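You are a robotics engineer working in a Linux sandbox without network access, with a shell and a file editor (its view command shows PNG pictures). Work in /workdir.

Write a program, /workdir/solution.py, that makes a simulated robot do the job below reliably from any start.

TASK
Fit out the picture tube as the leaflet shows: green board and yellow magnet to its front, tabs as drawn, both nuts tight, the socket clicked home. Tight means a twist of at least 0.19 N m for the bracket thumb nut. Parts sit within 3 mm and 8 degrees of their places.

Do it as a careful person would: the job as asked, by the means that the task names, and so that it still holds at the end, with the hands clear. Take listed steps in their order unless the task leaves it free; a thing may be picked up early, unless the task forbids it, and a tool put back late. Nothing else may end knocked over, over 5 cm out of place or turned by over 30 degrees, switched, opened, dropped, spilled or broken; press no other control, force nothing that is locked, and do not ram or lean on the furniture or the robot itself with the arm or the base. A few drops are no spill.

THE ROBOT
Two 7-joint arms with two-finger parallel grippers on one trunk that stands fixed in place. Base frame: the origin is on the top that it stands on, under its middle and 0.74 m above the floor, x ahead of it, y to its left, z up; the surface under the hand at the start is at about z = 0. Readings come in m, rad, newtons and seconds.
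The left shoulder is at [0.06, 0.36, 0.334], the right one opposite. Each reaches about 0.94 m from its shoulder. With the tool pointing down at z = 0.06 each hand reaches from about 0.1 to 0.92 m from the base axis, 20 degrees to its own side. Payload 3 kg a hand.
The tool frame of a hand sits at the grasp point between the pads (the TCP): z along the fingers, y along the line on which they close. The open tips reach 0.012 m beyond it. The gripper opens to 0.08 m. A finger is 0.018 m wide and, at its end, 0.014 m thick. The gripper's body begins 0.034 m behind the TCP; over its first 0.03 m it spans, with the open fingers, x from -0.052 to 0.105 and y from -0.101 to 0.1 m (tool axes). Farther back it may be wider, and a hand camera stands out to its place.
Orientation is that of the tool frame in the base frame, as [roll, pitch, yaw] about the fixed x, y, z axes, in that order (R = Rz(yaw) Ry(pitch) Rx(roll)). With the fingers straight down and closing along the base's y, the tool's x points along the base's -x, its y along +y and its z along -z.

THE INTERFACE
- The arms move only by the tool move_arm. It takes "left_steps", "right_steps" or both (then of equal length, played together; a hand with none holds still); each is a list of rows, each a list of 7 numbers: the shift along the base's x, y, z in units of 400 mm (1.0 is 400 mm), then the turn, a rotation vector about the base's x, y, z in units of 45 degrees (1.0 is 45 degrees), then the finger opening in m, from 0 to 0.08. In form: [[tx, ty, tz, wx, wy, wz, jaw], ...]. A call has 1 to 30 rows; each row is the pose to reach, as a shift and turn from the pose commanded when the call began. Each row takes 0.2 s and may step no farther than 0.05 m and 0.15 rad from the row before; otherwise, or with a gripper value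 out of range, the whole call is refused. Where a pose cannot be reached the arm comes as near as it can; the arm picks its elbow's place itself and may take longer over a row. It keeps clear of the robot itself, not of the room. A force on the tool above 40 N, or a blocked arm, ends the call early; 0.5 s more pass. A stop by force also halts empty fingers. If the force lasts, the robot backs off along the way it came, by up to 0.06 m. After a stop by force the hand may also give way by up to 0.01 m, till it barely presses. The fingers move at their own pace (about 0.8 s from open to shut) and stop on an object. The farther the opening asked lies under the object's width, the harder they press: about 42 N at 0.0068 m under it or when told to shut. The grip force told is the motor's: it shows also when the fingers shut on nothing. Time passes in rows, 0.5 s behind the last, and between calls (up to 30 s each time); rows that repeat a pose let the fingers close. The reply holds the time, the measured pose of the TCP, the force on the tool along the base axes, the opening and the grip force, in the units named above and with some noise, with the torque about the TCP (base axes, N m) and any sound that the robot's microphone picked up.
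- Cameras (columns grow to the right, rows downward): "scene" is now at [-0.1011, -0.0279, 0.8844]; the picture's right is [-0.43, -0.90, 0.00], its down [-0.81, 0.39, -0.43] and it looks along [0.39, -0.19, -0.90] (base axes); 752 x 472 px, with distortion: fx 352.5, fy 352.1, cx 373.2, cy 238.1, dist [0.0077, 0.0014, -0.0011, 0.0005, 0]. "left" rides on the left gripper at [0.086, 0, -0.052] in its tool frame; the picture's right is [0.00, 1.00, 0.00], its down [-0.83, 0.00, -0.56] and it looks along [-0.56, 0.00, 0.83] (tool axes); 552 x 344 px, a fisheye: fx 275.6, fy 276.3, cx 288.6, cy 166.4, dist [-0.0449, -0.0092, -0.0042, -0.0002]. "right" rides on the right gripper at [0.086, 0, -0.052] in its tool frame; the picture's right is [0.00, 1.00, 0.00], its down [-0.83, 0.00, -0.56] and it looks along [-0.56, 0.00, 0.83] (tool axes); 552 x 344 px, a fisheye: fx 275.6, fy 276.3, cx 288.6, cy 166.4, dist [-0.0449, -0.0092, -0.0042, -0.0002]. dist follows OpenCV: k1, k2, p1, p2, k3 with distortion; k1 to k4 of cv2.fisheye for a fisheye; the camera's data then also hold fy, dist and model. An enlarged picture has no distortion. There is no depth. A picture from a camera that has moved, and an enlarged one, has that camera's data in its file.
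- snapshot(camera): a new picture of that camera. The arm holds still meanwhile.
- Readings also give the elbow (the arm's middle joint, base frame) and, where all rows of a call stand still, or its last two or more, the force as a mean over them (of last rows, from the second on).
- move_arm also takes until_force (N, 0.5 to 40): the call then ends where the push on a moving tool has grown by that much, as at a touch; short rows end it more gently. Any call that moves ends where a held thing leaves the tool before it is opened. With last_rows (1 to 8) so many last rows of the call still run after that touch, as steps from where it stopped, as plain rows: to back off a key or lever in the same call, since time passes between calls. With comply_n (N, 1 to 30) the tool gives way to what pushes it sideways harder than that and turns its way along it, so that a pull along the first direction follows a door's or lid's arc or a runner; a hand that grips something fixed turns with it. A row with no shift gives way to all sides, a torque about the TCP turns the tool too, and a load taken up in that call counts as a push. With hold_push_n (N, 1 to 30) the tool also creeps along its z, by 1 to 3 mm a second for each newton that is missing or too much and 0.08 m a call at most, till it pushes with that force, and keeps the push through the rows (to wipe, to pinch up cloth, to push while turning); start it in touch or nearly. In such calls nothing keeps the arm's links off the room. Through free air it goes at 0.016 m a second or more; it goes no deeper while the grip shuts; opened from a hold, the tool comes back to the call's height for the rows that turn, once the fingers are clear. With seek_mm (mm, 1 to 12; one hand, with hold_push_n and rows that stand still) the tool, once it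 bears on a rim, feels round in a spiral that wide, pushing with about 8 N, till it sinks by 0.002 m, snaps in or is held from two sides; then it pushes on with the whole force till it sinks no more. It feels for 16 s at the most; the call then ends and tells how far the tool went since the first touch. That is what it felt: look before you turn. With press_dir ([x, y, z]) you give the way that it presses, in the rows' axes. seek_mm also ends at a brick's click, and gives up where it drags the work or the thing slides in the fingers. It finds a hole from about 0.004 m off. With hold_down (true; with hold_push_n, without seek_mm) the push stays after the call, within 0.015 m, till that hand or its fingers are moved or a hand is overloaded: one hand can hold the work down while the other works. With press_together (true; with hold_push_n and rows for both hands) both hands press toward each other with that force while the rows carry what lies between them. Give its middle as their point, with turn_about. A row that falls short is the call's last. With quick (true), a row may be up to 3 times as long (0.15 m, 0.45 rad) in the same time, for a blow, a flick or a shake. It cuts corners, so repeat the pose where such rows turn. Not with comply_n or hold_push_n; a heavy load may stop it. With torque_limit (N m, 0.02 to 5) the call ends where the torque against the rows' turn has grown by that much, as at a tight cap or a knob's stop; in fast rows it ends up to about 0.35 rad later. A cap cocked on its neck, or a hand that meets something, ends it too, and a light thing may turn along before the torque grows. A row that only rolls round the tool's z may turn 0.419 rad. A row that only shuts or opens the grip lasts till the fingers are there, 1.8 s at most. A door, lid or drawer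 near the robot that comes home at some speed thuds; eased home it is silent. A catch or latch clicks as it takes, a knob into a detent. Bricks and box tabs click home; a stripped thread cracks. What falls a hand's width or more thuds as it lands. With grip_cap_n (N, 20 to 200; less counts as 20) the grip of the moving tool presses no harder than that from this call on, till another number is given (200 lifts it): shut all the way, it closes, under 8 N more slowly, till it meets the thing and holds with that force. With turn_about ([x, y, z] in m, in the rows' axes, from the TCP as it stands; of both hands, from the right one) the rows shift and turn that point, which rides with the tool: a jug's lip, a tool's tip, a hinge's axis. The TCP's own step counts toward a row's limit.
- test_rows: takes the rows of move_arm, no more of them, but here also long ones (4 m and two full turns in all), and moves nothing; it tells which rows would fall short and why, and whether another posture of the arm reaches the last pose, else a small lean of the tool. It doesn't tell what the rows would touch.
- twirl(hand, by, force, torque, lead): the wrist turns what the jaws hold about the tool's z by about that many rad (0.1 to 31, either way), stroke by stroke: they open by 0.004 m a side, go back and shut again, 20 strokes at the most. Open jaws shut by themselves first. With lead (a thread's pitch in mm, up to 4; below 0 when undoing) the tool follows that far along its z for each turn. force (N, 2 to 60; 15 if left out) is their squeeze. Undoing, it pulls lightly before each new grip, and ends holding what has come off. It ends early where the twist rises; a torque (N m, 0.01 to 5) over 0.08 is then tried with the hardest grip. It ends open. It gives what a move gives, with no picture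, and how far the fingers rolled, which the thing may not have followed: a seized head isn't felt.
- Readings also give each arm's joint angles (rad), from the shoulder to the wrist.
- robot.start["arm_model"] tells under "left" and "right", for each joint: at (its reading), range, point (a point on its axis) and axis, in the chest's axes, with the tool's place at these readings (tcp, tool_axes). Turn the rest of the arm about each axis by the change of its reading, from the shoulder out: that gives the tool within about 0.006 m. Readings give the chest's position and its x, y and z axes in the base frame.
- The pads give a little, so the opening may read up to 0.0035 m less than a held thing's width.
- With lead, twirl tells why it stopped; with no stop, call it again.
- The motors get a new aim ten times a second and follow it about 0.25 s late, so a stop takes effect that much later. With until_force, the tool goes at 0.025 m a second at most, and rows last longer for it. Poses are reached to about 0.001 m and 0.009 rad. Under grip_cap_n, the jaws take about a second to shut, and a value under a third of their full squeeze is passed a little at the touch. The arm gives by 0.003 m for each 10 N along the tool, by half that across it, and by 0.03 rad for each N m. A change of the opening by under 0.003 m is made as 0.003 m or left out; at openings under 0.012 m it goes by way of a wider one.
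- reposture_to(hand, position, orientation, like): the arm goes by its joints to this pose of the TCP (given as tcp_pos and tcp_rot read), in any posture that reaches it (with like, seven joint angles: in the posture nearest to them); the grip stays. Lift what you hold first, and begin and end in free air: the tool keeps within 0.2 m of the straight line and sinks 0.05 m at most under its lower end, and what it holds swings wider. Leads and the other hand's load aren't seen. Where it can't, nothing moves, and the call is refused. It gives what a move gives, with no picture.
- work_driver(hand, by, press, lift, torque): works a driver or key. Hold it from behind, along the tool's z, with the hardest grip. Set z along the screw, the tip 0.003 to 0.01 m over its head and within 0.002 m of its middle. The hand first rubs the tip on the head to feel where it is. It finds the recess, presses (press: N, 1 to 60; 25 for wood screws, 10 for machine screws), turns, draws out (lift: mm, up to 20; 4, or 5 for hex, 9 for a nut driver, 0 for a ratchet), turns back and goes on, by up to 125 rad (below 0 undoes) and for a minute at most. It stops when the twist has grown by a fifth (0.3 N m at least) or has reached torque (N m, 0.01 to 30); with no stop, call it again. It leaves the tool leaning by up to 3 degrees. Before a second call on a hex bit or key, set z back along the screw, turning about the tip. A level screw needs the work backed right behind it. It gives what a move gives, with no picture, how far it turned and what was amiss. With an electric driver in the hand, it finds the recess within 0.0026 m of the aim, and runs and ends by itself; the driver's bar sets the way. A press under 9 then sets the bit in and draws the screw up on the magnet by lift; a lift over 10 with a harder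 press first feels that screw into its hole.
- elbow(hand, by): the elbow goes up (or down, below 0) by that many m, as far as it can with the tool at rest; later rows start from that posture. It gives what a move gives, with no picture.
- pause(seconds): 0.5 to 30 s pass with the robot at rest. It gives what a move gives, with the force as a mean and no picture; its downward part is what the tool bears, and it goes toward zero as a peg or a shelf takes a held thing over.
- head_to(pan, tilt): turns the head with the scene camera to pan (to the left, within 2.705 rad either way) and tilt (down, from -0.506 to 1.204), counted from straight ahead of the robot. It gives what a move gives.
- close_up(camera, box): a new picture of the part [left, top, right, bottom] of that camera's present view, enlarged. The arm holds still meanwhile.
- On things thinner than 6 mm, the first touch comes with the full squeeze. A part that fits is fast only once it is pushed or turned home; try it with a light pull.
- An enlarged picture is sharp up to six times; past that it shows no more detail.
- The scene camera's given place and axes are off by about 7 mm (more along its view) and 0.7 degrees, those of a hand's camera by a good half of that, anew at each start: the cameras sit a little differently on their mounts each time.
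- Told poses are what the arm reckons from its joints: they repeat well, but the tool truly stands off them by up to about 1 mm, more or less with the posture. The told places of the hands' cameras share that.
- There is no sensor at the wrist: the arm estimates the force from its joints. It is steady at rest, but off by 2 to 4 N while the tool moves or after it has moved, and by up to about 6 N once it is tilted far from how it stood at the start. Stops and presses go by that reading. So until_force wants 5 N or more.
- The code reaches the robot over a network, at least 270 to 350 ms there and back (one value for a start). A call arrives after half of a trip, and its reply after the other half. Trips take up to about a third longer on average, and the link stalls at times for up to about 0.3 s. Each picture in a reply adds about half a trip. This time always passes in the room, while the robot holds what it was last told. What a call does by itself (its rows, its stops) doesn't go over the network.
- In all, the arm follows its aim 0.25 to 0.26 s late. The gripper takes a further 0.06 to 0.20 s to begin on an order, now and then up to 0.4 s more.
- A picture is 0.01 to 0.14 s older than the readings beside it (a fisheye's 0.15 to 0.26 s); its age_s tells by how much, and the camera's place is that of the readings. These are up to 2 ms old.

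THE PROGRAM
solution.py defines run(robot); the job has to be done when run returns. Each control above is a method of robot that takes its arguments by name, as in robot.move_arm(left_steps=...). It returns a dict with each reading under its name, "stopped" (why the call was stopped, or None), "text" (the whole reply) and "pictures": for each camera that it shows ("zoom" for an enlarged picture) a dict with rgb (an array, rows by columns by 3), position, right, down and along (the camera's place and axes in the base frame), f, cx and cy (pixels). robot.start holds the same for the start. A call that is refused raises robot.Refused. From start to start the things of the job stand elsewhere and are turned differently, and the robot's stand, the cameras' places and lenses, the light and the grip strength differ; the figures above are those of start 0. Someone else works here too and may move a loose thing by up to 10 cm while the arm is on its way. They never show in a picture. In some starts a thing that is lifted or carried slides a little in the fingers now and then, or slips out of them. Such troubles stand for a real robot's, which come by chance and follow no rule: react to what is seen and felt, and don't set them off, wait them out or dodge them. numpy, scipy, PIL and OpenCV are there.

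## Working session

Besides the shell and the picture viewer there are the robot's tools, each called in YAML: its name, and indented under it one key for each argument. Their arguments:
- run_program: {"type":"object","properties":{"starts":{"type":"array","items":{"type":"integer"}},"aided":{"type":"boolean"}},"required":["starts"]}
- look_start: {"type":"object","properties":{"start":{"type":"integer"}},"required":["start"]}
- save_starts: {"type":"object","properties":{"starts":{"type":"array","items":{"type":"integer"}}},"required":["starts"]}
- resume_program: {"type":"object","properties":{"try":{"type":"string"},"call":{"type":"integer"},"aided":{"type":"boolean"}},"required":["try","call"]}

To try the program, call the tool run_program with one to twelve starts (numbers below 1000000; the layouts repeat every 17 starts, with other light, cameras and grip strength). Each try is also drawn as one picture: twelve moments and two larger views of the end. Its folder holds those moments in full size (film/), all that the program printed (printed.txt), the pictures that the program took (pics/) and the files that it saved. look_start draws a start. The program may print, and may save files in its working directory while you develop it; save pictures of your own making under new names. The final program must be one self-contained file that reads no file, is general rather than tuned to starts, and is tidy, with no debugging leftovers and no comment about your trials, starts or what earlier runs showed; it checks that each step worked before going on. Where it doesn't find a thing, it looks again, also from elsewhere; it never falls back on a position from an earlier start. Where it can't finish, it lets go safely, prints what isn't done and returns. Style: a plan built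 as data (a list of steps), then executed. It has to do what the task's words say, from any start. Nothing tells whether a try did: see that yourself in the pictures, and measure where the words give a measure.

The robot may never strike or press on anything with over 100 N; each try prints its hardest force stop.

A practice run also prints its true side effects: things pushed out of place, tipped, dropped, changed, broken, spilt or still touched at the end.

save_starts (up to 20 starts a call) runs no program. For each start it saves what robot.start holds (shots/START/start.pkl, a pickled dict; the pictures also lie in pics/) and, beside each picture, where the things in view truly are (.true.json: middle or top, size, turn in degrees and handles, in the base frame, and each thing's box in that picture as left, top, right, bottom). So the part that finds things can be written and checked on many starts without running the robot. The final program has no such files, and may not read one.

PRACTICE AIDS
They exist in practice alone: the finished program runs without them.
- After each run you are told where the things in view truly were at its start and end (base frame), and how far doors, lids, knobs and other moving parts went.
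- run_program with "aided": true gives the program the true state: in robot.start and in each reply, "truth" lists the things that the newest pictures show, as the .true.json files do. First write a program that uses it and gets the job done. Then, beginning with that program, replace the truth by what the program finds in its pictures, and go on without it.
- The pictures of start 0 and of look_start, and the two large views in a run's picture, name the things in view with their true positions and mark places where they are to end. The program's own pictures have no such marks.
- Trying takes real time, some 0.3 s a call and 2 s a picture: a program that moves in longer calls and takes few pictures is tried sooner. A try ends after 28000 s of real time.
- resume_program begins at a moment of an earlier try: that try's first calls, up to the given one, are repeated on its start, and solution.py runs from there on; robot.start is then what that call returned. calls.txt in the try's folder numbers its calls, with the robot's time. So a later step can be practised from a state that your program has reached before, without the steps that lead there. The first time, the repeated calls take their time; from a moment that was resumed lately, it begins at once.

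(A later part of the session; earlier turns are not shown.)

run_program:
  starts: [0,1,2,3,4,5,6,7,8]
  aided: true

```text
start 0: the program ran to its end; ended at 146 s after 68 calls; force stops 0; side effects: none; picture: runs/031_start0/film.png
truly, at the start (base frame, m): rubber cushion ring middle [0.406, -0.335, 0.004], turned 113.0 degrees; deflection yoke middle [0.171, -0.202, 0.016], turned -148.0 degrees; yoke bracket middle [0.315, -0.539, 0.017], turned 4.0 degrees; red centring ring middle [0.4, -0.429, 0.004], turned -141.0 degrees; blue centring ring middle [0.391, -0.087, 0.004], turned -178.0 degrees; focus magnet middle [0.29, -0.191, 0.007], turned -97.0 degrees; ion trap middle [0.351, -0.161, 0.005], turned -19.0 degrees; bracket thumb nut middle [0.157, -0.523, 0.007], turned -157.0 degrees; bracket thumb nut middle [0.291, -0.635, 0.007], turned -96.0 degrees; neck socket middle [0.364, -0.63, 0.009], turned -165.0 degrees; picture tube middle [0.257, -0.4, 0.086], turned -90.0 degrees; bracket rest middle [0.315, -0.539, 0.007], turned -86.0 degrees; picture tube leaflet middle [0.595, -0.362, 0.133], turned -99.0 degrees; turret leaflet middle [0.564, 0.23, 0.133], turned -90.0 degrees; tall glass tube middle [0.229, -0.698, 0.053], turned -90.0 degrees; detent star middle [0.32, 0.01, 0.006], turned -90.0 degrees
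truly, at the end (base frame, m): rubber cushion ring middle [0.406, -0.335, 0.004], turned 113.0 degrees; deflection yoke middle [0.171, -0.202, 0.016], turned -148.0 degrees; yoke bracket middle [0.315, -0.539, 0.017], turned 4.0 degrees; red centring ring middle [0.4, -0.429, 0.004], turned -141.0 degrees; blue centring ring middle [0.391, -0.087, 0.004], turned -178.0 degrees; focus magnet middle [0.29, -0.191, 0.007], turned -97.0 degrees; ion trap middle [0.351, -0.161, 0.005], turned -19.0 degrees; bracket thumb nut middle [0.157, -0.523, 0.007], turned -157.0 degrees; neck socket middle [0.364, -0.63, 0.009], turned -165.0 degrees; chassis leaflet middle [0.414, -0.965, 0.133], turned -90.0 degrees; black metal tube middle [0.229, -0.748, 0.036], turned -90.0 degrees; receiver chassis middle [0.11, -0.965, 0.054], turned -90.0 degrees; red metal tube middle [0.177, -0.748, 0.036], turned -90.0 degrees; tall glass tube middle [0.229, -0.698, 0.053], turned -90.0 degrees; miniature tube middle [0.125, -0.748, 0.035], turned -90.0 degrees; green channel strip middle [0.324, 0.39, 0.039], turned -90.0 degrees
find the parts: not seen: neck socket
The picture tube is fitted out.

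start 1: the program ran to its end; ended at 83 s after 42 calls; force stops 0; side effects: none; picture: runs/031_start1/film.png
truly, at the start (base frame, m): rubber cushion ring middle [0.097, -0.021, 0.004], turned -6.0 degrees; deflection yoke middle [0.066, -0.154, 0.016], turned -62.0 degrees; yoke bracket middle [0.271, -0.389, 0.017], turned -8.0 degrees; red centring ring middle [0.344, -0.07, 0.004], turned 168.0 degrees; blue centring ring middle [0.155, -0.15, 0.004], turned -177.0 degrees; focus magnet middle [0.214, -0.097, 0.007], turned -96.0 degrees; ion trap middle [0.288, 0.028, 0.005], turned -23.0 degrees; bracket thumb nut middle [0.179, -0.461, 0.007], turned -74.0 degrees; bracket thumb nut middle [0.286, -0.461, 0.007], turned -102.0 degrees; neck socket middle [0.378, -0.471, 0.009], turned -89.0 degrees; bracket rest middle [0.271, -0.389, 0.007], turned -98.0 degrees; picture tube middle [0.257, -0.25, 0.086], turned -90.0 degrees; tall glass tube middle [0.229, -0.548, 0.053], turned -90.0 degrees; picture tube leaflet middle [0.55, -0.211, 0.133], turned -101.0 degrees; yellow coil can middle [0.177, -0.548, 0.037], turned -90.0 degrees; black metal tube middle [0.229, -0.598, 0.036], turned -90.0 degrees
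truly, at the end (base frame, m): rubber cushion ring middle [0.097, -0.021, 0.004], turned -6.0 degrees; deflection yoke middle [0.066, -0.154, 0.016], turned -62.0 degrees; yoke bracket middle [0.271, -0.389, 0.017], turned -8.0 degrees; red centring ring middle [0.344, -0.07, 0.004], turned 168.0 degrees; blue centring ring middle [0.155, -0.15, 0.004], turned -177.0 degrees; focus magnet middle [0.214, -0.097, 0.007], turned -96.0 degrees; ion trap middle [0.288, 0.028, 0.005], turned -23.0 degrees; bracket thumb nut middle [0.179, -0.461, 0.007], turned -74.0 degrees; bracket thumb nut middle [0.286, -0.461, 0.007], turned -102.0 degrees; neck socket middle [0.378, -0.471, 0.009], turned -89.0 degrees; picture tube middle [0.257, -0.25, 0.086], turned -90.0 degrees; bracket rest middle [0.271, -0.389, 0.007], turned -98.0 degrees; picture tube leaflet middle [0.55, -0.211, 0.133], turned -101.0 degrees; turret leaflet middle [0.564, 0.38, 0.133], turned -90.0 degrees; tall glass tube middle [0.229, -0.548, 0.053], turned -90.0 degrees; brown channel strip middle [0.324, 0.5, 0.039], turned -90.0 degrees
The picture tube is fitted out.

start 2: the program ran to its end; ended at 89 s after 44 calls; force stops 0; side effects: none; picture: runs/031_start2/film.png
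truly, at the start (base frame, m): rubber cushion ring middle [0.378, -0.391, 0.004], turned -2.0 degrees; deflection yoke middle [0.328, -0.3, 0.016], turned -166.0 degrees; yoke bracket middle [0.229, -0.592, 0.017], turned 1.0 degrees; red centring ring middle [0.274, -0.22, 0.004], turned 91.0 degrees; blue centring ring middle [0.333, -0.135, 0.004], turned 161.0 degrees; focus magnet middle [0.178, -0.274, 0.007], turned -73.0 degrees; ion trap middle [0.354, -0.478, 0.005], turned 49.0 degrees; bracket thumb nut middle [0.136, -0.655, 0.007], turned -100.0 degrees; bracket thumb nut middle [0.367, -0.535, 0.007], turned -90.0 degrees; neck socket middle [0.398, -0.674, 0.009], turned -108.0 degrees; picture tube leaflet middle [0.559, -0.512, 0.133], turned -94.0 degrees; picture tube middle [0.257, -0.45, 0.086], turned -90.0 degrees; bracket rest middle [0.229, -0.592, 0.007], turned -89.0 degrees; turret leaflet middle [0.564, 0.18, 0.133], turned -90.0 degrees; tall glass tube middle [0.229, -0.748, 0.053], turned -90.0 degrees; yellow coil can middle [0.177, -0.748, 0.037], turned -90.0 degrees
truly, at the end (base frame, m): rubber cushion ring middle [0.378, -0.391, 0.004], turned -2.0 degrees; deflection yoke middle [0.328, -0.3, 0.016], turned -166.0 degrees; yoke bracket middle [0.229, -0.592, 0.017], turned 1.0 degrees; red centring ring middle [0.274, -0.22, 0.004], turned 91.0 degrees; blue centring ring middle [0.333, -0.135, 0.004], turned 161.0 degrees; focus magnet middle [0.178, -0.274, 0.007], turned -73.0 degrees; ion trap middle [0.354, -0.478, 0.005], turned 49.0 degrees; bracket thumb nut middle [0.136, -0.655, 0.007], turned -100.0 degrees; bracket thumb nut middle [0.367, -0.535, 0.007], turned -90.0 degrees; neck socket middle [0.398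, -0.674, 0.009], turned -108.0 degrees; picture tube middle [0.257, -0.45, 0.086], turned -90.0 degrees; bracket rest middle [0.229, -0.592, 0.007], turned -89.0 degrees; picture tube leaflet middle [0.559, -0.512, 0.133], turned -94.0 degrees; green channel strip middle [0.324, 0.34, 0.039], turned -90.0 degrees; tall glass tube middle [0.229, -0.748, 0.053], turned -90.0 degrees; brown channel strip middle [0.324, 0.3, 0.039], turned -90.0 degrees
The picture tube is fitted out.

start 3: the program ran to its end; ended at 82 s after 44 calls; force stops 0; side effects: none; picture: runs/031_start3/film.png
truly, at the start (base frame, m): rubber cushion ring middle [0.195, -0.255, 0.004], turned -76.0 degrees; deflection yoke middle [0.393, -0.436, 0.016], turned 155.0 degrees; yoke bracket middle [0.28, -0.535, 0.017], turned 0.0 degrees; red centring ring middle [0.059, -0.113, 0.004], turned -63.0 degrees; blue centring ring middle [0.426, -0.275, 0.004], turned -93.0 degrees; focus magnet middle [0.246, -0.079, 0.007], turned -59.0 degrees; ion trap middle [0.345, -0.148, 0.005], turned 108.0 degrees; bracket thumb nut middle [0.226, -0.591, 0.007], turned -68.0 degrees; bracket thumb nut middle [0.159, -0.621, 0.007], turned -60.0 degrees; neck socket middle [0.405, -0.545, 0.009], turned -57.0 degrees; picture tube leaflet middle [0.602, -0.439, 0.133], turned -94.0 degrees; tall glass tube middle [0.229, -0.698, 0.053], turned -90.0 degrees; bracket rest middle [0.28, -0.535, 0.007], turned -90.0 degrees; picture tube middle [0.257, -0.4, 0.086], turned -90.0 degrees; turret leaflet middle [0.564, 0.23, 0.133], turned -90.0 degrees; black metal tube middle [0.229, -0.748, 0.036], turned -90.0 degrees
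truly, at the end (base frame, m): rubber cushion ring middle [0.195, -0.255, 0.004], turned -76.0 degrees; deflection yoke middle [0.393, -0.436, 0.016], turned 155.0 degrees; yoke bracket middle [0.28, -0.535, 0.017], turned 0.0 degrees; red centring ring middle [0.059, -0.113, 0.004], turned -63.0 degrees; blue centring ring middle [0.426, -0.275, 0.004], turned -93.0 degrees; focus magnet middle [0.246, -0.079, 0.007], turned -59.0 degrees; ion trap middle [0.345, -0.148, 0.005], turned 108.0 degrees; bracket thumb nut middle [0.226, -0.591, 0.007], turned -68.0 degrees; bracket thumb nut middle [0.159, -0.621, 0.007], turned -60.0 degrees; neck socket middle [0.405, -0.545, 0.009], turned -57.0 degrees; picture tube middle [0.257, -0.4, 0.086], turned -90.0 degrees; bracket rest middle [0.28, -0.535, 0.007], turned -90.0 degrees; picture tube leaflet middle [0.602, -0.439, 0.133], turned -94.0 degrees; green channel strip middle [0.324, 0.39, 0.039], turned -90.0 degrees; brown channel strip middle [0.324, 0.35, 0.039], turned -90.0 degrees; tall glass tube middle [0.229, -0.698, 0.053], turned -90.0 degrees
The picture tube is fitted out.

start 4: the program ran to its end; ended at 84 s after 43 calls; force stops 0; side effects: none; picture: runs/031_start4/film.png
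truly, at the start (base frame, m): rubber cushion ring middle [0.137, -0.216, 0.004], turned -107.0 degrees; deflection yoke middle [0.161, -0.094, 0.016], turned 77.0 degrees; yoke bracket middle [0.255, -0.381, 0.017], turned 7.0 degrees; red centring ring middle [0.397, -0.011, 0.004], turned -139.0 degrees; blue centring ring middle [0.441, -0.165, 0.004], turned 17.0 degrees; focus magnet middle [0.307, 0.013, 0.007], turned 51.0 degrees; ion trap middle [0.199, 0.017, 0.005], turned -37.0 degrees; bracket thumb nut middle [0.208, -0.455, 0.007], turned -112.0 degrees; bracket thumb nut middle [0.372, -0.366, 0.007], turned -53.0 degrees; neck socket middle [0.44, -0.341, 0.009], turned -64.0 degrees; picture tube leaflet middle [0.591, -0.136, 0.133], turned -88.0 degrees; tall glass tube middle [0.229, -0.548, 0.053], turned -90.0 degrees; black metal tube middle [0.229, -0.598, 0.036], turned -90.0 degrees; yellow coil can middle [0.177, -0.548, 0.037], turned -90.0 degrees; red metal tube middle [0.177, -0.598, 0.036], turned -90.0 degrees; chassis leaflet middle [0.414, -0.815, 0.133], turned -90.0 degrees
truly, at the end (base frame, m): rubber cushion ring middle [0.137, -0.216, 0.004], turned -107.0 degrees; deflection yoke middle [0.161, -0.094, 0.016], turned 77.0 degrees; yoke bracket middle [0.255, -0.381, 0.017], turned 7.0 degrees; red centring ring middle [0.397, -0.011, 0.004], turned -139.0 degrees; blue centring ring middle [0.441, -0.165, 0.004], turned 17.0 degrees; focus magnet middle [0.307, 0.013, 0.007], turned 51.0 degrees; ion trap middle [0.199, 0.017, 0.005], turned -37.0 degrees; bracket thumb nut middle [0.208, -0.455, 0.007], turned -112.0 degrees; bracket thumb nut middle [0.372, -0.366, 0.007], turned -53.0 degrees; neck socket middle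 [0.44, -0.341, 0.009], turned -64.0 degrees; picture tube middle [0.257, -0.25, 0.086], turned -90.0 degrees; bracket rest middle [0.255, -0.381, 0.007], turned -83.0 degrees; turret leaflet middle [0.564, 0.38, 0.133], turned -90.0 degrees; picture tube leaflet middle [0.591, -0.136, 0.133], turned -88.0 degrees; tall glass tube middle [0.229, -0.548, 0.053], turned -90.0 degrees; brown channel strip middle [0.324, 0.5, 0.039], turned -90.0 degrees
The picture tube is fitted out.

start 5: the program ran to its end; ended at 84 s after 41 calls; force stops 0; side effects: none; picture: runs/031_start5/film.png
truly, at the start (base frame, m): rubber cushion ring middle [0.083, 0.009, 0.004], turned -99.0 degrees; deflection yoke middle [0.13, -0.474, 0.016], turned -32.0 degrees; yoke bracket middle [0.358, -0.482, 0.017], turned 9.0 degrees; red centring ring middle [0.338, -0.142, 0.004], turned -62.0 degrees; blue centring ring middle [0.388, -0.379, 0.004], turned 103.0 degrees; focus magnet middle [0.237, -0.066, 0.007], turned -99.0 degrees; ion trap middle [0.284, -0.233, 0.005], turned -119.0 degrees; bracket thumb nut middle [0.204, -0.482, 0.007], turned -112.0 degrees; bracket thumb nut middle [0.246, -0.548, 0.007], turned -89.0 degrees; neck socket middle [0.404, -0.564, 0.009], turned -65.0 degrees; bracket rest middle [0.358, -0.482, 0.007], turned -81.0 degrees; picture tube middle [0.257, -0.35, 0.086], turned -90.0 degrees; tall glass tube middle [0.229, -0.648, 0.053], turned -90.0 degrees; picture tube leaflet middle [0.587, -0.298, 0.133], turned -81.0 degrees; yellow coil can middle [0.177, -0.648, 0.037], turned -90.0 degrees; black metal tube middle [0.229, -0.698, 0.036], turned -90.0 degrees
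truly, at the end (base frame, m): rubber cushion ring middle [0.083, 0.009, 0.004], turned -99.0 degrees; deflection yoke middle [0.13, -0.474, 0.016], turned -32.0 degrees; yoke bracket middle [0.358, -0.482, 0.017], turned 9.0 degrees; red centring ring middle [0.338, -0.142, 0.004], turned -62.0 degrees; blue centring ring middle [0.388, -0.379, 0.004], turned 103.0 degrees; focus magnet middle [0.237, -0.066, 0.007], turned -99.0 degrees; ion trap middle [0.284, -0.233, 0.005], turned -119.0 degrees; bracket thumb nut middle [0.204, -0.482, 0.007], turned -112.0 degrees; bracket thumb nut middle [0.246, -0.548, 0.007], turned -89.0 degrees; neck socket middle [0.404, -0.564, 0.009], turned -65.0 degrees; picture tube middle [0.257, -0.35, 0.086], turned -90.0 degrees; bracket rest middle [0.358, -0.482, 0.007], turned -81.0 degrees; picture tube leaflet middle [0.587, -0.298, 0.133], turned -81.0 degrees; brown channel strip middle [0.324, 0.4, 0.039], turned -90.0 degrees; turret leaflet middle [0.564, 0.28, 0.133], turned -90.0 degrees; green channel strip middle [0.324, 0.44, 0.039], turned -90.0 degrees
The picture tube is fitted out.

start 6: the program ran to its end; ended at 86 s after 43 calls; force stops 0; side effects: none; picture: runs/031_start6/film.png
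truly, at the start (base frame, m): rubber cushion ring middle [0.382, -0.399, 0.004], turned -21.0 degrees; deflection yoke middle [0.118, -0.239, 0.016], turned 33.0 degrees; yoke bracket middle [0.306, -0.526, 0.017], turned -2.0 degrees; red centring ring middle [0.083, -0.477, 0.004], turned -103.0 degrees; blue centring ring middle [0.338, -0.216, 0.004], turned 5.0 degrees; focus magnet middle [0.24, -0.237, 0.007], turned -15.0 degrees; ion trap middle [0.415, -0.271, 0.005], turned -50.0 degrees; bracket thumb nut middle [0.186, -0.525, 0.007], turned -98.0 degrees; bracket thumb nut middle [0.169, -0.584, 0.007], turned 66.0 degrees; neck socket middle [0.332, -0.622, 0.009], turned -147.0 degrees; tube shield middle [0.073, -0.748, 0.043], turned -90.0 degrees; miniature tube middle [0.125, -0.748, 0.035], turned -90.0 degrees; tube shield middle [0.125, -0.698, 0.043], turned -90.0 degrees; miniature tube middle [0.073, -0.698, 0.035], turned -90.0 degrees; fluted knob middle [0.021, -0.748, 0.025], turned -90.0 degrees; red metal tube middle [0.177, -0.748, 0.036], turned -90.0 degrees
truly, at the end (base frame, m): rubber cushion ring middle [0.382, -0.399, 0.004], turned -21.0 degrees; deflection yoke middle [0.118, -0.239, 0.016], turned 33.0 degrees; yoke bracket middle [0.306, -0.526, 0.017], turned -2.0 degrees; red centring ring middle [0.083, -0.477, 0.004], turned -103.0 degrees; blue centring ring middle [0.338, -0.216, 0.004], turned 5.0 degrees; focus magnet middle [0.24, -0.237, 0.007], turned -15.0 degrees; ion trap middle [0.415, -0.271, 0.005], turned -50.0 degrees; bracket thumb nut middle [0.186, -0.525, 0.007], turned -98.0 degrees; bracket thumb nut middle [0.169, -0.584, 0.007], turned 66.0 degrees; neck socket middle [0.332, -0.622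, 0.009], turned -147.0 degrees; picture tube middle [0.257, -0.4, 0.086], turned -90.0 degrees; bracket rest middle [0.306, -0.526, 0.007], turned -92.0 degrees; picture tube leaflet middle [0.564, -0.397, 0.133], turned -89.0 degrees; green channel strip middle [0.324, 0.39, 0.039], turned -90.0 degrees; brown channel strip middle [0.324, 0.35, 0.039], turned -90.0 degrees; tall glass tube middle [0.229, -0.698, 0.053], turned -90.0 degrees
The picture tube is fitted out.

start 7: the program ran to its end; ended at 87 s after 42 calls; force stops 0; side effects: none; picture: runs/031_start7/film.png
truly, at the start (base frame, m): rubber cushion ring middle [0.169, -0.179, 0.004], turned 70.0 degrees; deflection yoke middle [0.381, -0.324, 0.016], turned 122.0 degrees; yoke bracket middle [0.28, -0.485, 0.017], turned 3.0 degrees; red centring ring middle [0.284, -0.072, 0.004], turned 180.0 degrees; blue centring ring middle [0.352, -0.031, 0.004], turned 162.0 degrees; focus magnet middle [0.225, -0.087, 0.007], turned -78.0 degrees; ion trap middle [0.381, -0.16, 0.005], turned 165.0 degrees; bracket thumb nut middle [0.196, -0.554, 0.007], turned 15.0 degrees; neck socket middle [0.361, -0.548, 0.009], turned -91.0 degrees; picture tube leaflet middle [0.558, -0.398, 0.133], turned -82.0 degrees; turret leaflet middle [0.564, 0.28, 0.133], turned -90.0 degrees; bracket rest middle [0.28, -0.485, 0.007], turned -87.0 degrees; detent star middle [0.32, 0.06, 0.006], turned -90.0 degrees; picture tube middle [0.257, -0.35, 0.086], turned -90.0 degrees; tall glass tube middle [0.229, -0.648, 0.053], turned -90.0 degrees; retaining plate middle [0.31, 0.145, 0.007], turned -90.0 degrees
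truly, at the end (base frame, m): rubber cushion ring middle [0.169, -0.179, 0.004], turned 70.0 degrees; deflection yoke middle [0.381, -0.324, 0.016], turned 122.0 degrees; yoke bracket middle [0.28, -0.485, 0.017], turned 3.0 degrees; red centring ring middle [0.284, -0.072, 0.004], turned 180.0 degrees; blue centring ring middle [0.352, -0.031, 0.004], turned 162.0 degrees; focus magnet middle [0.225, -0.087, 0.007], turned -78.0 degrees; ion trap middle [0.381, -0.16, 0.005], turned 165.0 degrees; bracket thumb nut middle [0.087, -0.496, 0.007], turned -66.0 degrees; bracket thumb nut middle [0.196, -0.554, 0.007], turned 15.0 degrees; neck socket middle [0.361, -0.548, 0.009], turned -91.0 degrees; picture tube middle [0.257, -0.35, 0.086], turned -90.0 degrees; bracket rest middle [0.28, -0.485, 0.007], turned -87.0 degrees; picture tube leaflet middle [0.558, -0.398, 0.133], turned -82.0 degrees; brown channel strip middle [0.324, 0.4, 0.039], turned -90.0 degrees; turret leaflet middle [0.564, 0.28, 0.133], turned -90.0 degrees; green channel strip middle [0.324, 0.44, 0.039], turned -90.0 degrees
The picture tube is fitted out.

start 8: the program ran to its end; ended at 82 s after 42 calls; force stops 0; side effects: none; picture: runs/031_start8/film.png
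truly, at the start (base frame, m): rubber cushion ring middle [0.338, -0.161, 0.004], turned -13.0 degrees; deflection yoke middle [0.072, -0.215, 0.016], turned -34.0 degrees; yoke bracket middle [0.312, -0.474, 0.017], turned -1.0 degrees; red centring ring middle [0.228, -0.206, 0.004], turned -96.0 degrees; blue centring ring middle [0.422, -0.282, 0.004], turned 166.0 degrees; focus magnet middle [0.098, -0.059, 0.007], turned -147.0 degrees; ion trap middle [0.253, -0.066, 0.005], turned -100.0 degrees; bracket thumb nut middle [0.153, -0.421, 0.007], turned 22.0 degrees; bracket thumb nut middle [0.19, -0.543, 0.007], turned -175.0 degrees; neck socket middle [0.427, -0.525, 0.009], turned -84.0 degrees; picture tube middle [0.257, -0.35, 0.086], turned -90.0 degrees; turret leaflet middle [0.564, 0.28, 0.133], turned -90.0 degrees; detent star middle [0.32, 0.06, 0.006], turned -90.0 degrees; picture tube leaflet middle [0.584, -0.304, 0.133], turned -96.0 degrees; bracket rest middle [0.312, -0.474, 0.007], turned -91.0 degrees; retaining plate middle [0.31, 0.145, 0.007], turned -90.0 degrees
truly, at the end (base frame, m): rubber cushion ring middle [0.338, -0.161, 0.004], turned -13.0 degrees; deflection yoke middle [0.072, -0.215, 0.016], turned -34.0 degrees; yoke bracket middle [0.312, -0.474, 0.017], turned -1.0 degrees; red centring ring middle [0.228, -0.206, 0.004], turned -96.0 degrees; blue centring ring middle [0.422, -0.282, 0.004], turned 166.0 degrees; focus magnet middle [0.098, -0.059, 0.007], turned -147.0 degrees; ion trap middle [0.253, -0.066, 0.005], turned -100.0 degrees; bracket thumb nut middle [0.153, -0.421, 0.007], turned 22.0 degrees; bracket thumb nut middle [0.19, -0.543, 0.007], turned -175.0 degrees; neck socket middle [0.427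, -0.525, 0.009], turned -84.0 degrees; picture tube middle [0.257, -0.35, 0.086], turned -90.0 degrees; bracket rest middle [0.312, -0.474, 0.007], turned -91.0 degrees; picture tube leaflet middle [0.584, -0.304, 0.133], turned -96.0 degrees; brown channel strip middle [0.324, 0.4, 0.039], turned -90.0 degrees; turret leaflet middle [0.564, 0.28, 0.133], turned -90.0 degrees; green channel strip middle [0.324, 0.44, 0.039], turned -90.0 degrees
The picture tube is fitted out.
```

run_program:
  starts: [9,10,11,12,13,14,15,16]
  aided: true

```text
start 9: the program ran to its end; ended at 106 s after 53 calls; force stops 0; side effects: none; picture: runs/032_start9/film.png
truly, at the start (base frame, m): rubber cushion ring middle [0.117, -0.044, 0.004], turned 128.0 degrees; deflection yoke middle [0.272, -0.212, 0.016], turned 73.0 degrees; yoke bracket middle [0.35, -0.484, 0.017], turned 13.0 degrees; red centring ring middle [0.375, -0.24, 0.004], turned 98.0 degrees; blue centring ring middle [0.183, -0.198, 0.004], turned 128.0 degrees; focus magnet middle [0.261, -0.136, 0.007], turned -96.0 degrees; ion trap middle [0.355, -0.161, 0.005], turned 87.0 degrees; bracket thumb nut middle [0.205, -0.553, 0.007], turned -107.0 degrees; bracket thumb nut middle [0.257, -0.571, 0.007], turned -87.0 degrees; neck socket middle [0.235, -0.5, 0.009], turned 95.0 degrees; bracket rest middle [0.35, -0.484, 0.007], turned -77.0 degrees; tall glass tube middle [0.229, -0.648, 0.053], turned -90.0 degrees; picture tube leaflet middle [0.588, -0.283, 0.133], turned -88.0 degrees; picture tube middle [0.257, -0.35, 0.086], turned -90.0 degrees; yellow coil can middle [0.177, -0.648, 0.037], turned -90.0 degrees; black metal tube middle [0.229, -0.698, 0.036],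 turned -90.0 degrees
truly, at the end (base frame, m): rubber cushion ring middle [0.117, -0.044, 0.004], turned 128.0 degrees; deflection yoke middle [0.272, -0.212, 0.016], turned 73.0 degrees; yoke bracket middle [0.35, -0.484, 0.017], turned 13.0 degrees; red centring ring middle [0.375, -0.24, 0.004], turned 98.0 degrees; blue centring ring middle [0.183, -0.198, 0.004], turned 128.0 degrees; focus magnet middle [0.261, -0.136, 0.007], turned -96.0 degrees; ion trap middle [0.355, -0.161, 0.005], turned 87.0 degrees; bracket thumb nut middle [0.205, -0.553, 0.007], turned -107.0 degrees; bracket thumb nut middle [0.257, -0.571, 0.007], turned -87.0 degrees; neck socket middle [0.235, -0.5, 0.009], turned 95.0 degrees; picture tube middle [0.257, -0.35, 0.086], turned -90.0 degrees; bracket rest middle [0.35, -0.484, 0.007], turned -77.0 degrees; picture tube leaflet middle [0.588, -0.283, 0.133], turned -88.0 degrees; brown channel strip middle [0.324, 0.4, 0.039], turned -90.0 degrees; turret leaflet middle [0.564, 0.28, 0.133], turned -90.0 degrees; green channel strip middle [0.324, 0.44, 0.039], turned -90.0 degrees
calibrate the hand's camera: the pictures of the tube don't agree
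The picture tube is fitted out.

start 10: the program ran to its end; ended at 86 s after 44 calls; force stops 0; side effects: none; picture: runs/032_start10/film.png
truly, at the start (base frame, m): rubber cushion ring middle [0.458, -0.392, 0.004], turned 89.0 degrees; deflection yoke middle [0.232, -0.263, 0.016], turned 98.0 degrees; yoke bracket middle [0.253, -0.542, 0.017], turned 0.0 degrees; red centring ring middle [0.42, -0.058, 0.004], turned 151.0 degrees; blue centring ring middle [0.433, -0.224, 0.004], turned -9.0 degrees; focus magnet middle [0.297, -0.183, 0.007], turned -110.0 degrees; ion trap middle [0.382, -0.409, 0.005], turned 113.0 degrees; bracket thumb nut middle [0.13, -0.484, 0.007], turned 13.0 degrees; bracket thumb nut middle [0.248, -0.624, 0.007], turned -88.0 degrees; neck socket middle [0.413, -0.577, 0.009], turned 100.0 degrees; picture tube middle [0.257, -0.4, 0.086], turned -90.0 degrees; bracket rest middle [0.253, -0.542, 0.007], turned -90.0 degrees; tall glass tube middle [0.229, -0.698, 0.053], turned -90.0 degrees; picture tube leaflet middle [0.61, -0.44, 0.133], turned -92.0 degrees; yellow coil can middle [0.177, -0.698, 0.037], turned -90.0 degrees; black metal tube middle [0.229, -0.748, 0.036], turned -90.0 degrees
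truly, at the end (base frame, m): rubber cushion ring middle [0.458, -0.392, 0.004], turned 89.0 degrees; deflection yoke middle [0.232, -0.263, 0.016], turned 98.0 degrees; yoke bracket middle [0.253, -0.542, 0.017], turned 0.0 degrees; red centring ring middle [0.42, -0.058, 0.004], turned 151.0 degrees; blue centring ring middle [0.433, -0.224, 0.004], turned -9.0 degrees; focus magnet middle [0.297, -0.183, 0.007], turned -110.0 degrees; ion trap middle [0.382, -0.409, 0.005], turned 113.0 degrees; bracket thumb nut middle [0.13, -0.484, 0.007], turned 13.0 degrees; bracket thumb nut middle [0.248, -0.624, 0.007], turned -88.0 degrees; neck socket middle [0.413, -0.577, 0.009], turned 100.0 degrees; picture tube middle [0.257, -0.4, 0.086], turned -90.0 degrees; bracket rest middle [0.253, -0.542, 0.007], turned -90.0 degrees; picture tube leaflet middle [0.61, -0.44, 0.133], turned -92.0 degrees; green channel strip middle [0.324, 0.39, 0.039], turned -90.0 degrees; brown channel strip middle [0.324, 0.35, 0.039], turned -90.0 degrees; tall glass tube middle [0.229, -0.698, 0.053], turned -90.0 degrees
The picture tube is fitted out.

start 11: the program ran to its end; ended at 86 s after 42 calls; force stops 0; side effects: none; picture: runs/032_start11/film.png
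truly, at the start (base frame, m): rubber cushion ring middle [0.157, -0.099, 0.004], turned 14.0 degrees; deflection yoke middle [0.397, -0.2, 0.016], turned 121.0 degrees; yoke bracket middle [0.249, -0.482, 0.017], turned -4.0 degrees; red centring ring middle [0.405, -0.385, 0.004], turned 57.0 degrees; blue centring ring middle [0.417, -0.097, 0.004], turned 31.0 degrees; focus magnet middle [0.275, -0.047, 0.007], turned -100.0 degrees; ion trap middle [0.186, -0.036, 0.005], turned -62.0 degrees; bracket thumb nut middle [0.167, -0.555, 0.007], turned -102.0 degrees; bracket thumb nut middle [0.238, -0.57, 0.007], turned -74.0 degrees; neck socket middle [0.379, -0.446, 0.009], turned -141.0 degrees; bracket rest middle [0.249, -0.482, 0.007], turned -94.0 degrees; tall glass tube middle [0.229, -0.648, 0.053], turned -90.0 degrees; picture tube middle [0.257, -0.35, 0.086], turned -90.0 degrees; yellow coil can middle [0.177, -0.648, 0.037], turned -90.0 degrees; black metal tube middle [0.229, -0.698, 0.036], turned -90.0 degrees; picture tube leaflet middle [0.587, -0.318, 0.133], turned -92.0 degrees
truly, at the end (base frame, m): rubber cushion ring middle [0.157, -0.099, 0.004], turned 14.0 degrees; deflection yoke middle [0.397, -0.2, 0.016], turned 121.0 degrees; yoke bracket middle [0.249, -0.482, 0.017], turned -4.0 degrees; red centring ring middle [0.405, -0.385, 0.004], turned 57.0 degrees; blue centring ring middle [0.417, -0.097, 0.004], turned 31.0 degrees; focus magnet middle [0.275, -0.047, 0.007], turned -100.0 degrees; ion trap middle [0.186, -0.036, 0.005], turned -62.0 degrees; bracket thumb nut middle [0.167, -0.555, 0.007], turned -102.0 degrees; bracket thumb nut middle [0.238, -0.57, 0.007], turned -74.0 degrees; neck socket middle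 [0.379, -0.446, 0.009], turned -141.0 degrees; picture tube middle [0.257, -0.35, 0.086], turned -90.0 degrees; bracket rest middle [0.249, -0.482, 0.007], turned -94.0 degrees; picture tube leaflet middle [0.587, -0.318, 0.133], turned -92.0 degrees; brown channel strip middle [0.324, 0.4, 0.039], turned -90.0 degrees; turret leaflet middle [0.564, 0.28, 0.133], turned -90.0 degrees; tall glass tube middle [0.229, -0.648, 0.053], turned -90.0 degrees
The picture tube is fitted out.

start 12: the program ran to its end; ended at 81 s after 40 calls; force stops 0; side effects: none; picture: runs/032_start12/film.png
truly, at the start (base frame, m): rubber cushion ring middle [0.402, -0.352, 0.004], turned 114.0 degrees; deflection yoke middle [0.132, -0.493, 0.016], turned 146.0 degrees; yoke bracket middle [0.276, -0.472, 0.017], turned 3.0 degrees; red centring ring middle [0.4, -0.195, 0.004], turned 91.0 degrees; blue centring ring middle [0.05, -0.19, 0.004], turned -170.0 degrees; focus magnet middle [0.276, -0.097, 0.007], turned -62.0 degrees; ion trap middle [0.295, -0.177, 0.005], turned 54.0 degrees; bracket thumb nut middle [0.221, -0.571, 0.007], turned -96.0 degrees; bracket thumb nut middle [0.415, -0.474, 0.007], turned 105.0 degrees; neck socket middle [0.302, -0.573, 0.009], turned -59.0 degrees; picture tube leaflet middle [0.592, -0.467, 0.133], turned -98.0 degrees; detent star middle [0.32, 0.06, 0.006], turned -90.0 degrees; turret leaflet middle [0.564, 0.28, 0.133], turned -90.0 degrees; retaining plate middle [0.31, 0.145, 0.007], turned -90.0 degrees; channel knob middle [0.24, 0.045, 0.01], turned -90.0 degrees; bracket rest middle [0.276, -0.472, 0.007], turned -87.0 degrees
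truly, at the end (base frame, m): rubber cushion ring middle [0.402, -0.352, 0.004], turned 114.0 degrees; deflection yoke middle [0.132, -0.493, 0.016], turned 146.0 degrees; yoke bracket middle [0.276, -0.472, 0.017], turned 3.0 degrees; red centring ring middle [0.4, -0.195, 0.004], turned 91.0 degrees; blue centring ring middle [0.05, -0.19, 0.004], turned -170.0 degrees; focus magnet middle [0.276, -0.097, 0.007], turned -62.0 degrees; ion trap middle [0.295, -0.177, 0.005], turned 54.0 degrees; bracket thumb nut middle [0.221, -0.571, 0.007], turned -96.0 degrees; bracket thumb nut middle [0.415, -0.474, 0.007], turned 105.0 degrees; neck socket middle [0.302, -0.573, 0.009], turned -59.0 degrees; picture tube middle [0.257, -0.35, 0.086], turned -90.0 degrees; bracket rest middle [0.276, -0.472, 0.007], turned -87.0 degrees; brown channel strip middle [0.324, 0.4, 0.039], turned -90.0 degrees; turret leaflet middle [0.564, 0.28, 0.133], turned -90.0 degrees; picture tube leaflet middle [0.592, -0.467, 0.133], turned -98.0 degrees; green channel strip middle [0.324, 0.44, 0.039], turned -90.0 degrees
The picture tube is fitted out.

start 13: the program ran to its end; ended at 84 s after 42 calls; force stops 0; side effects: none; picture: runs/032_start13/film.png
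truly, at the start (base frame, m): rubber cushion ring middle [0.024, -0.182, 0.004], turned 174.0 degrees; deflection yoke middle [0.313, -0.298, 0.016], turned 14.0 degrees; yoke bracket middle [0.199, -0.578, 0.017], turned -9.0 degrees; red centring ring middle [0.386, -0.441, 0.004], turned -131.0 degrees; blue centring ring middle [0.298, -0.125, 0.004], turned 169.0 degrees; focus magnet middle [0.141, -0.26, 0.007], turned -115.0 degrees; ion trap middle [0.431, -0.35, 0.005], turned 65.0 degrees; bracket thumb nut middle [0.152, -0.672, 0.007], turned 74.0 degrees; bracket thumb nut middle [0.386, -0.647, 0.007], turned -81.0 degrees; neck socket middle [0.447, -0.512, 0.009], turned 156.0 degrees; picture tube middle [0.257, -0.45, 0.086], turned -90.0 degrees; turret leaflet middle [0.564, 0.18, 0.133], turned -90.0 degrees; picture tube leaflet middle [0.597, -0.497, 0.133], turned -96.0 degrees; bracket rest middle [0.199, -0.578, 0.007], turned -99.0 degrees; detent star middle [0.32, -0.04, 0.006], turned -90.0 degrees; retaining plate middle [0.31, 0.045, 0.007], turned -90.0 degrees
truly, at the end (base frame, m): rubber cushion ring middle [0.024, -0.182, 0.004], turned 174.0 degrees; deflection yoke middle [0.313, -0.298, 0.016], turned 14.0 degrees; yoke bracket middle [0.199, -0.578, 0.017], turned -9.0 degrees; red centring ring middle [0.386, -0.441, 0.004], turned -131.0 degrees; blue centring ring middle [0.298, -0.125, 0.004], turned 169.0 degrees; focus magnet middle [0.141, -0.26, 0.007], turned -115.0 degrees; ion trap middle [0.431, -0.35, 0.005], turned 65.0 degrees; bracket thumb nut middle [0.152, -0.672, 0.007], turned 74.0 degrees; bracket thumb nut middle [0.386, -0.647, 0.007], turned -81.0 degrees; neck socket middle [0.447, -0.512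, 0.009], turned 156.0 degrees; picture tube middle [0.257, -0.45, 0.086], turned -90.0 degrees; bracket rest middle [0.199, -0.578, 0.007], turned -99.0 degrees; picture tube leaflet middle [0.597, -0.497, 0.133], turned -96.0 degrees; tall glass tube middle [0.229, -0.748, 0.053], turned -90.0 degrees; green channel strip middle [0.324, 0.34, 0.039], turned -90.0 degrees; brown channel strip middle [0.324, 0.3, 0.039], turned -90.0 degrees
The picture tube is fitted out.

start 14: the program ran to its end; ended at 89 s after 43 calls; force stops 0; side effects: none; picture: runs/032_start14/film.png
truly, at the start (base frame, m): rubber cushion ring middle [0.32, -0.191, 0.004], turned -84.0 degrees; deflection yoke middle [0.127, -0.498, 0.016], turned -137.0 degrees; yoke bracket middle [0.264, -0.482, 0.017], turned 4.0 degrees; red centring ring middle [0.401, -0.335, 0.004], turned 107.0 degrees; blue centring ring middle [0.239, -0.03, 0.004], turned 87.0 degrees; focus magnet middle [0.24, -0.173, 0.007], turned 122.0 degrees; ion trap middle [0.404, -0.216, 0.005], turned -153.0 degrees; bracket thumb nut middle [0.227, -0.541, 0.007], turned 167.0 degrees; bracket thumb nut middle [0.38, -0.485, 0.007], turned -116.0 degrees; neck socket middle [0.294, -0.592, 0.009], turned -66.0 degrees; tube shield middle [0.073, -0.698, 0.043], turned -90.0 degrees; miniature tube middle [0.125, -0.698, 0.035], turned -90.0 degrees; fluted knob middle [0.021, -0.698, 0.025], turned -90.0 degrees; tube shield middle [0.125, -0.648, 0.043], turned -90.0 degrees; red metal tube middle [0.177, -0.698, 0.036], turned -90.0 degrees; miniature tube middle [0.073, -0.648, 0.035], turned -90.0 degrees
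truly, at the end (base frame, m): rubber cushion ring middle [0.32, -0.191, 0.004], turned -84.0 degrees; deflection yoke middle [0.127, -0.498, 0.016], turned -137.0 degrees; yoke bracket middle [0.264, -0.482, 0.017], turned 4.0 degrees; red centring ring middle [0.401, -0.335, 0.004], turned 107.0 degrees; blue centring ring middle [0.239, -0.03, 0.004], turned 87.0 degrees; focus magnet middle [0.24, -0.173, 0.007], turned 122.0 degrees; ion trap middle [0.404, -0.216, 0.005], turned -153.0 degrees; bracket thumb nut middle [0.227, -0.541, 0.007], turned 167.0 degrees; bracket thumb nut middle [0.38, -0.485, 0.007], turned -116.0 degrees; neck socket middle [0.294, -0.592, 0.009], turned -66.0 degrees; picture tube middle [0.257, -0.35, 0.086], turned -90.0 degrees; bracket rest middle [0.264, -0.482, 0.007], turned -86.0 degrees; picture tube leaflet middle [0.583, -0.326, 0.133], turned -88.0 degrees; brown channel strip middle [0.324, 0.4, 0.039], turned -90.0 degrees; turret leaflet middle [0.564, 0.28, 0.133], turned -90.0 degrees; green channel strip middle [0.324, 0.44, 0.039], turned -90.0 degrees
The picture tube is fitted out.

start 15: the program ran to its end; ended at 82 s after 44 calls; force stops 0; side effects: none; picture: runs/032_start15/film.png
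truly, at the start (base frame, m): rubber cushion ring middle [0.294, -0.23, 0.004], turned 54.0 degrees; deflection yoke middle [0.266, -0.306, 0.016], turned -91.0 degrees; yoke bracket middle [0.224, -0.584, 0.017], turned 7.0 degrees; red centring ring middle [0.306, -0.137, 0.004], turned -54.0 degrees; blue centring ring middle [0.366, -0.227, 0.004], turned 73.0 degrees; focus magnet middle [0.166, -0.137, 0.007], turned -115.0 degrees; ion trap middle [0.353, -0.296, 0.005], turned 81.0 degrees; bracket thumb nut middle [0.336, -0.581, 0.007], turned -172.0 degrees; bracket thumb nut middle [0.174, -0.661, 0.007], turned -92.0 degrees; neck socket middle [0.391, -0.546, 0.009], turned -86.0 degrees; picture tube leaflet middle [0.568, -0.399, 0.133], turned -103.0 degrees; picture tube middle [0.257, -0.45, 0.086], turned -90.0 degrees; bracket rest middle [0.224, -0.584, 0.007], turned -83.0 degrees; turret leaflet middle [0.564, 0.18, 0.133], turned -90.0 degrees; tall glass tube middle [0.229, -0.748, 0.053], turned -90.0 degrees; detent star middle [0.32, -0.04, 0.006], turned -90.0 degrees
truly, at the end (base frame, m): rubber cushion ring middle [0.294, -0.23, 0.004], turned 54.0 degrees; deflection yoke middle [0.266, -0.306, 0.016], turned -91.0 degrees; yoke bracket middle [0.224, -0.584, 0.017], turned 7.0 degrees; red centring ring middle [0.306, -0.137, 0.004], turned -54.0 degrees; blue centring ring middle [0.366, -0.227, 0.004], turned 73.0 degrees; focus magnet middle [0.166, -0.137, 0.007], turned -115.0 degrees; ion trap middle [0.353, -0.296, 0.005], turned 81.0 degrees; bracket thumb nut middle [0.336, -0.581, 0.007], turned -172.0 degrees; bracket thumb nut middle [0.174, -0.661, 0.007], turned -92.0 degrees; neck socket middle [0.391,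 -0.546, 0.009], turned -86.0 degrees; picture tube middle [0.257, -0.45, 0.086], turned -90.0 degrees; bracket rest middle [0.224, -0.584, 0.007], turned -83.0 degrees; picture tube leaflet middle [0.568, -0.399, 0.133], turned -103.0 degrees; tall glass tube middle [0.229, -0.748, 0.053], turned -90.0 degrees; green channel strip middle [0.324, 0.34, 0.039], turned -90.0 degrees; brown channel strip middle [0.324, 0.3, 0.039], turned -90.0 degrees
The picture tube is fitted out.

start 16: the program ran to its end; ended at 82 s after 44 calls; force stops 0; side effects: none; picture: runs/032_start16/film.png
truly, at the start (base frame, m): rubber cushion ring middle [0.211, -0.224, 0.004], turned 96.0 degrees; deflection yoke middle [0.341, -0.207, 0.016], turned -11.0 degrees; yoke bracket middle [0.238, -0.492, 0.017], turned 1.0 degrees; red centring ring middle [0.087, -0.011, 0.004], turned -76.0 degrees; blue centring ring middle [0.137, -0.194, 0.004], turned 114.0 degrees; focus magnet middle [0.249, -0.037, 0.007], turned -99.0 degrees; ion trap middle [0.33, -0.124, 0.005], turned -153.0 degrees; bracket thumb nut middle [0.22, -0.572, 0.007], turned -60.0 degrees; bracket thumb nut middle [0.379, -0.442, 0.007], turned -87.0 degrees; neck socket middle [0.375, -0.579, 0.009], turned -58.0 degrees; picture tube leaflet middle [0.585, -0.355, 0.133], turned -92.0 degrees; tall glass tube middle [0.229, -0.648, 0.053], turned -90.0 degrees; bracket rest middle [0.238, -0.492, 0.007], turned -89.0 degrees; picture tube middle [0.257, -0.35, 0.086], turned -90.0 degrees; black metal tube middle [0.229, -0.698, 0.036], turned -90.0 degrees; turret leaflet middle [0.564, 0.28, 0.133], turned -90.0 degrees
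truly, at the end (base frame, m): rubber cushion ring middle [0.211, -0.224, 0.004], turned 96.0 degrees; deflection yoke middle [0.341, -0.207, 0.016], turned -11.0 degrees; yoke bracket middle [0.238, -0.492, 0.017], turned 1.0 degrees; red centring ring middle [0.087, -0.011, 0.004], turned -76.0 degrees; blue centring ring middle [0.137, -0.194, 0.004], turned 114.0 degrees; focus magnet middle [0.249, -0.037, 0.007], turned -99.0 degrees; ion trap middle [0.33, -0.124, 0.005], turned -153.0 degrees; bracket thumb nut middle [0.22, -0.572, 0.007], turned -60.0 degrees; bracket thumb nut middle [0.379, -0.442, 0.007], turned -87.0 degrees; neck socket middle [0.375, -0.579, 0.009], turned -58.0 degrees; picture tube middle [0.257, -0.35, 0.086], turned -90.0 degrees; bracket rest middle [0.238, -0.492, 0.007], turned -89.0 degrees; picture tube leaflet middle [0.585, -0.355, 0.133], turned -92.0 degrees; brown channel strip middle [0.324, 0.4, 0.039], turned -90.0 degrees; turret leaflet middle [0.564, 0.28, 0.133], turned -90.0 degrees; green channel strip middle [0.324, 0.44, 0.039], turned -90.0 degrees
The picture tube is fitted out.
```

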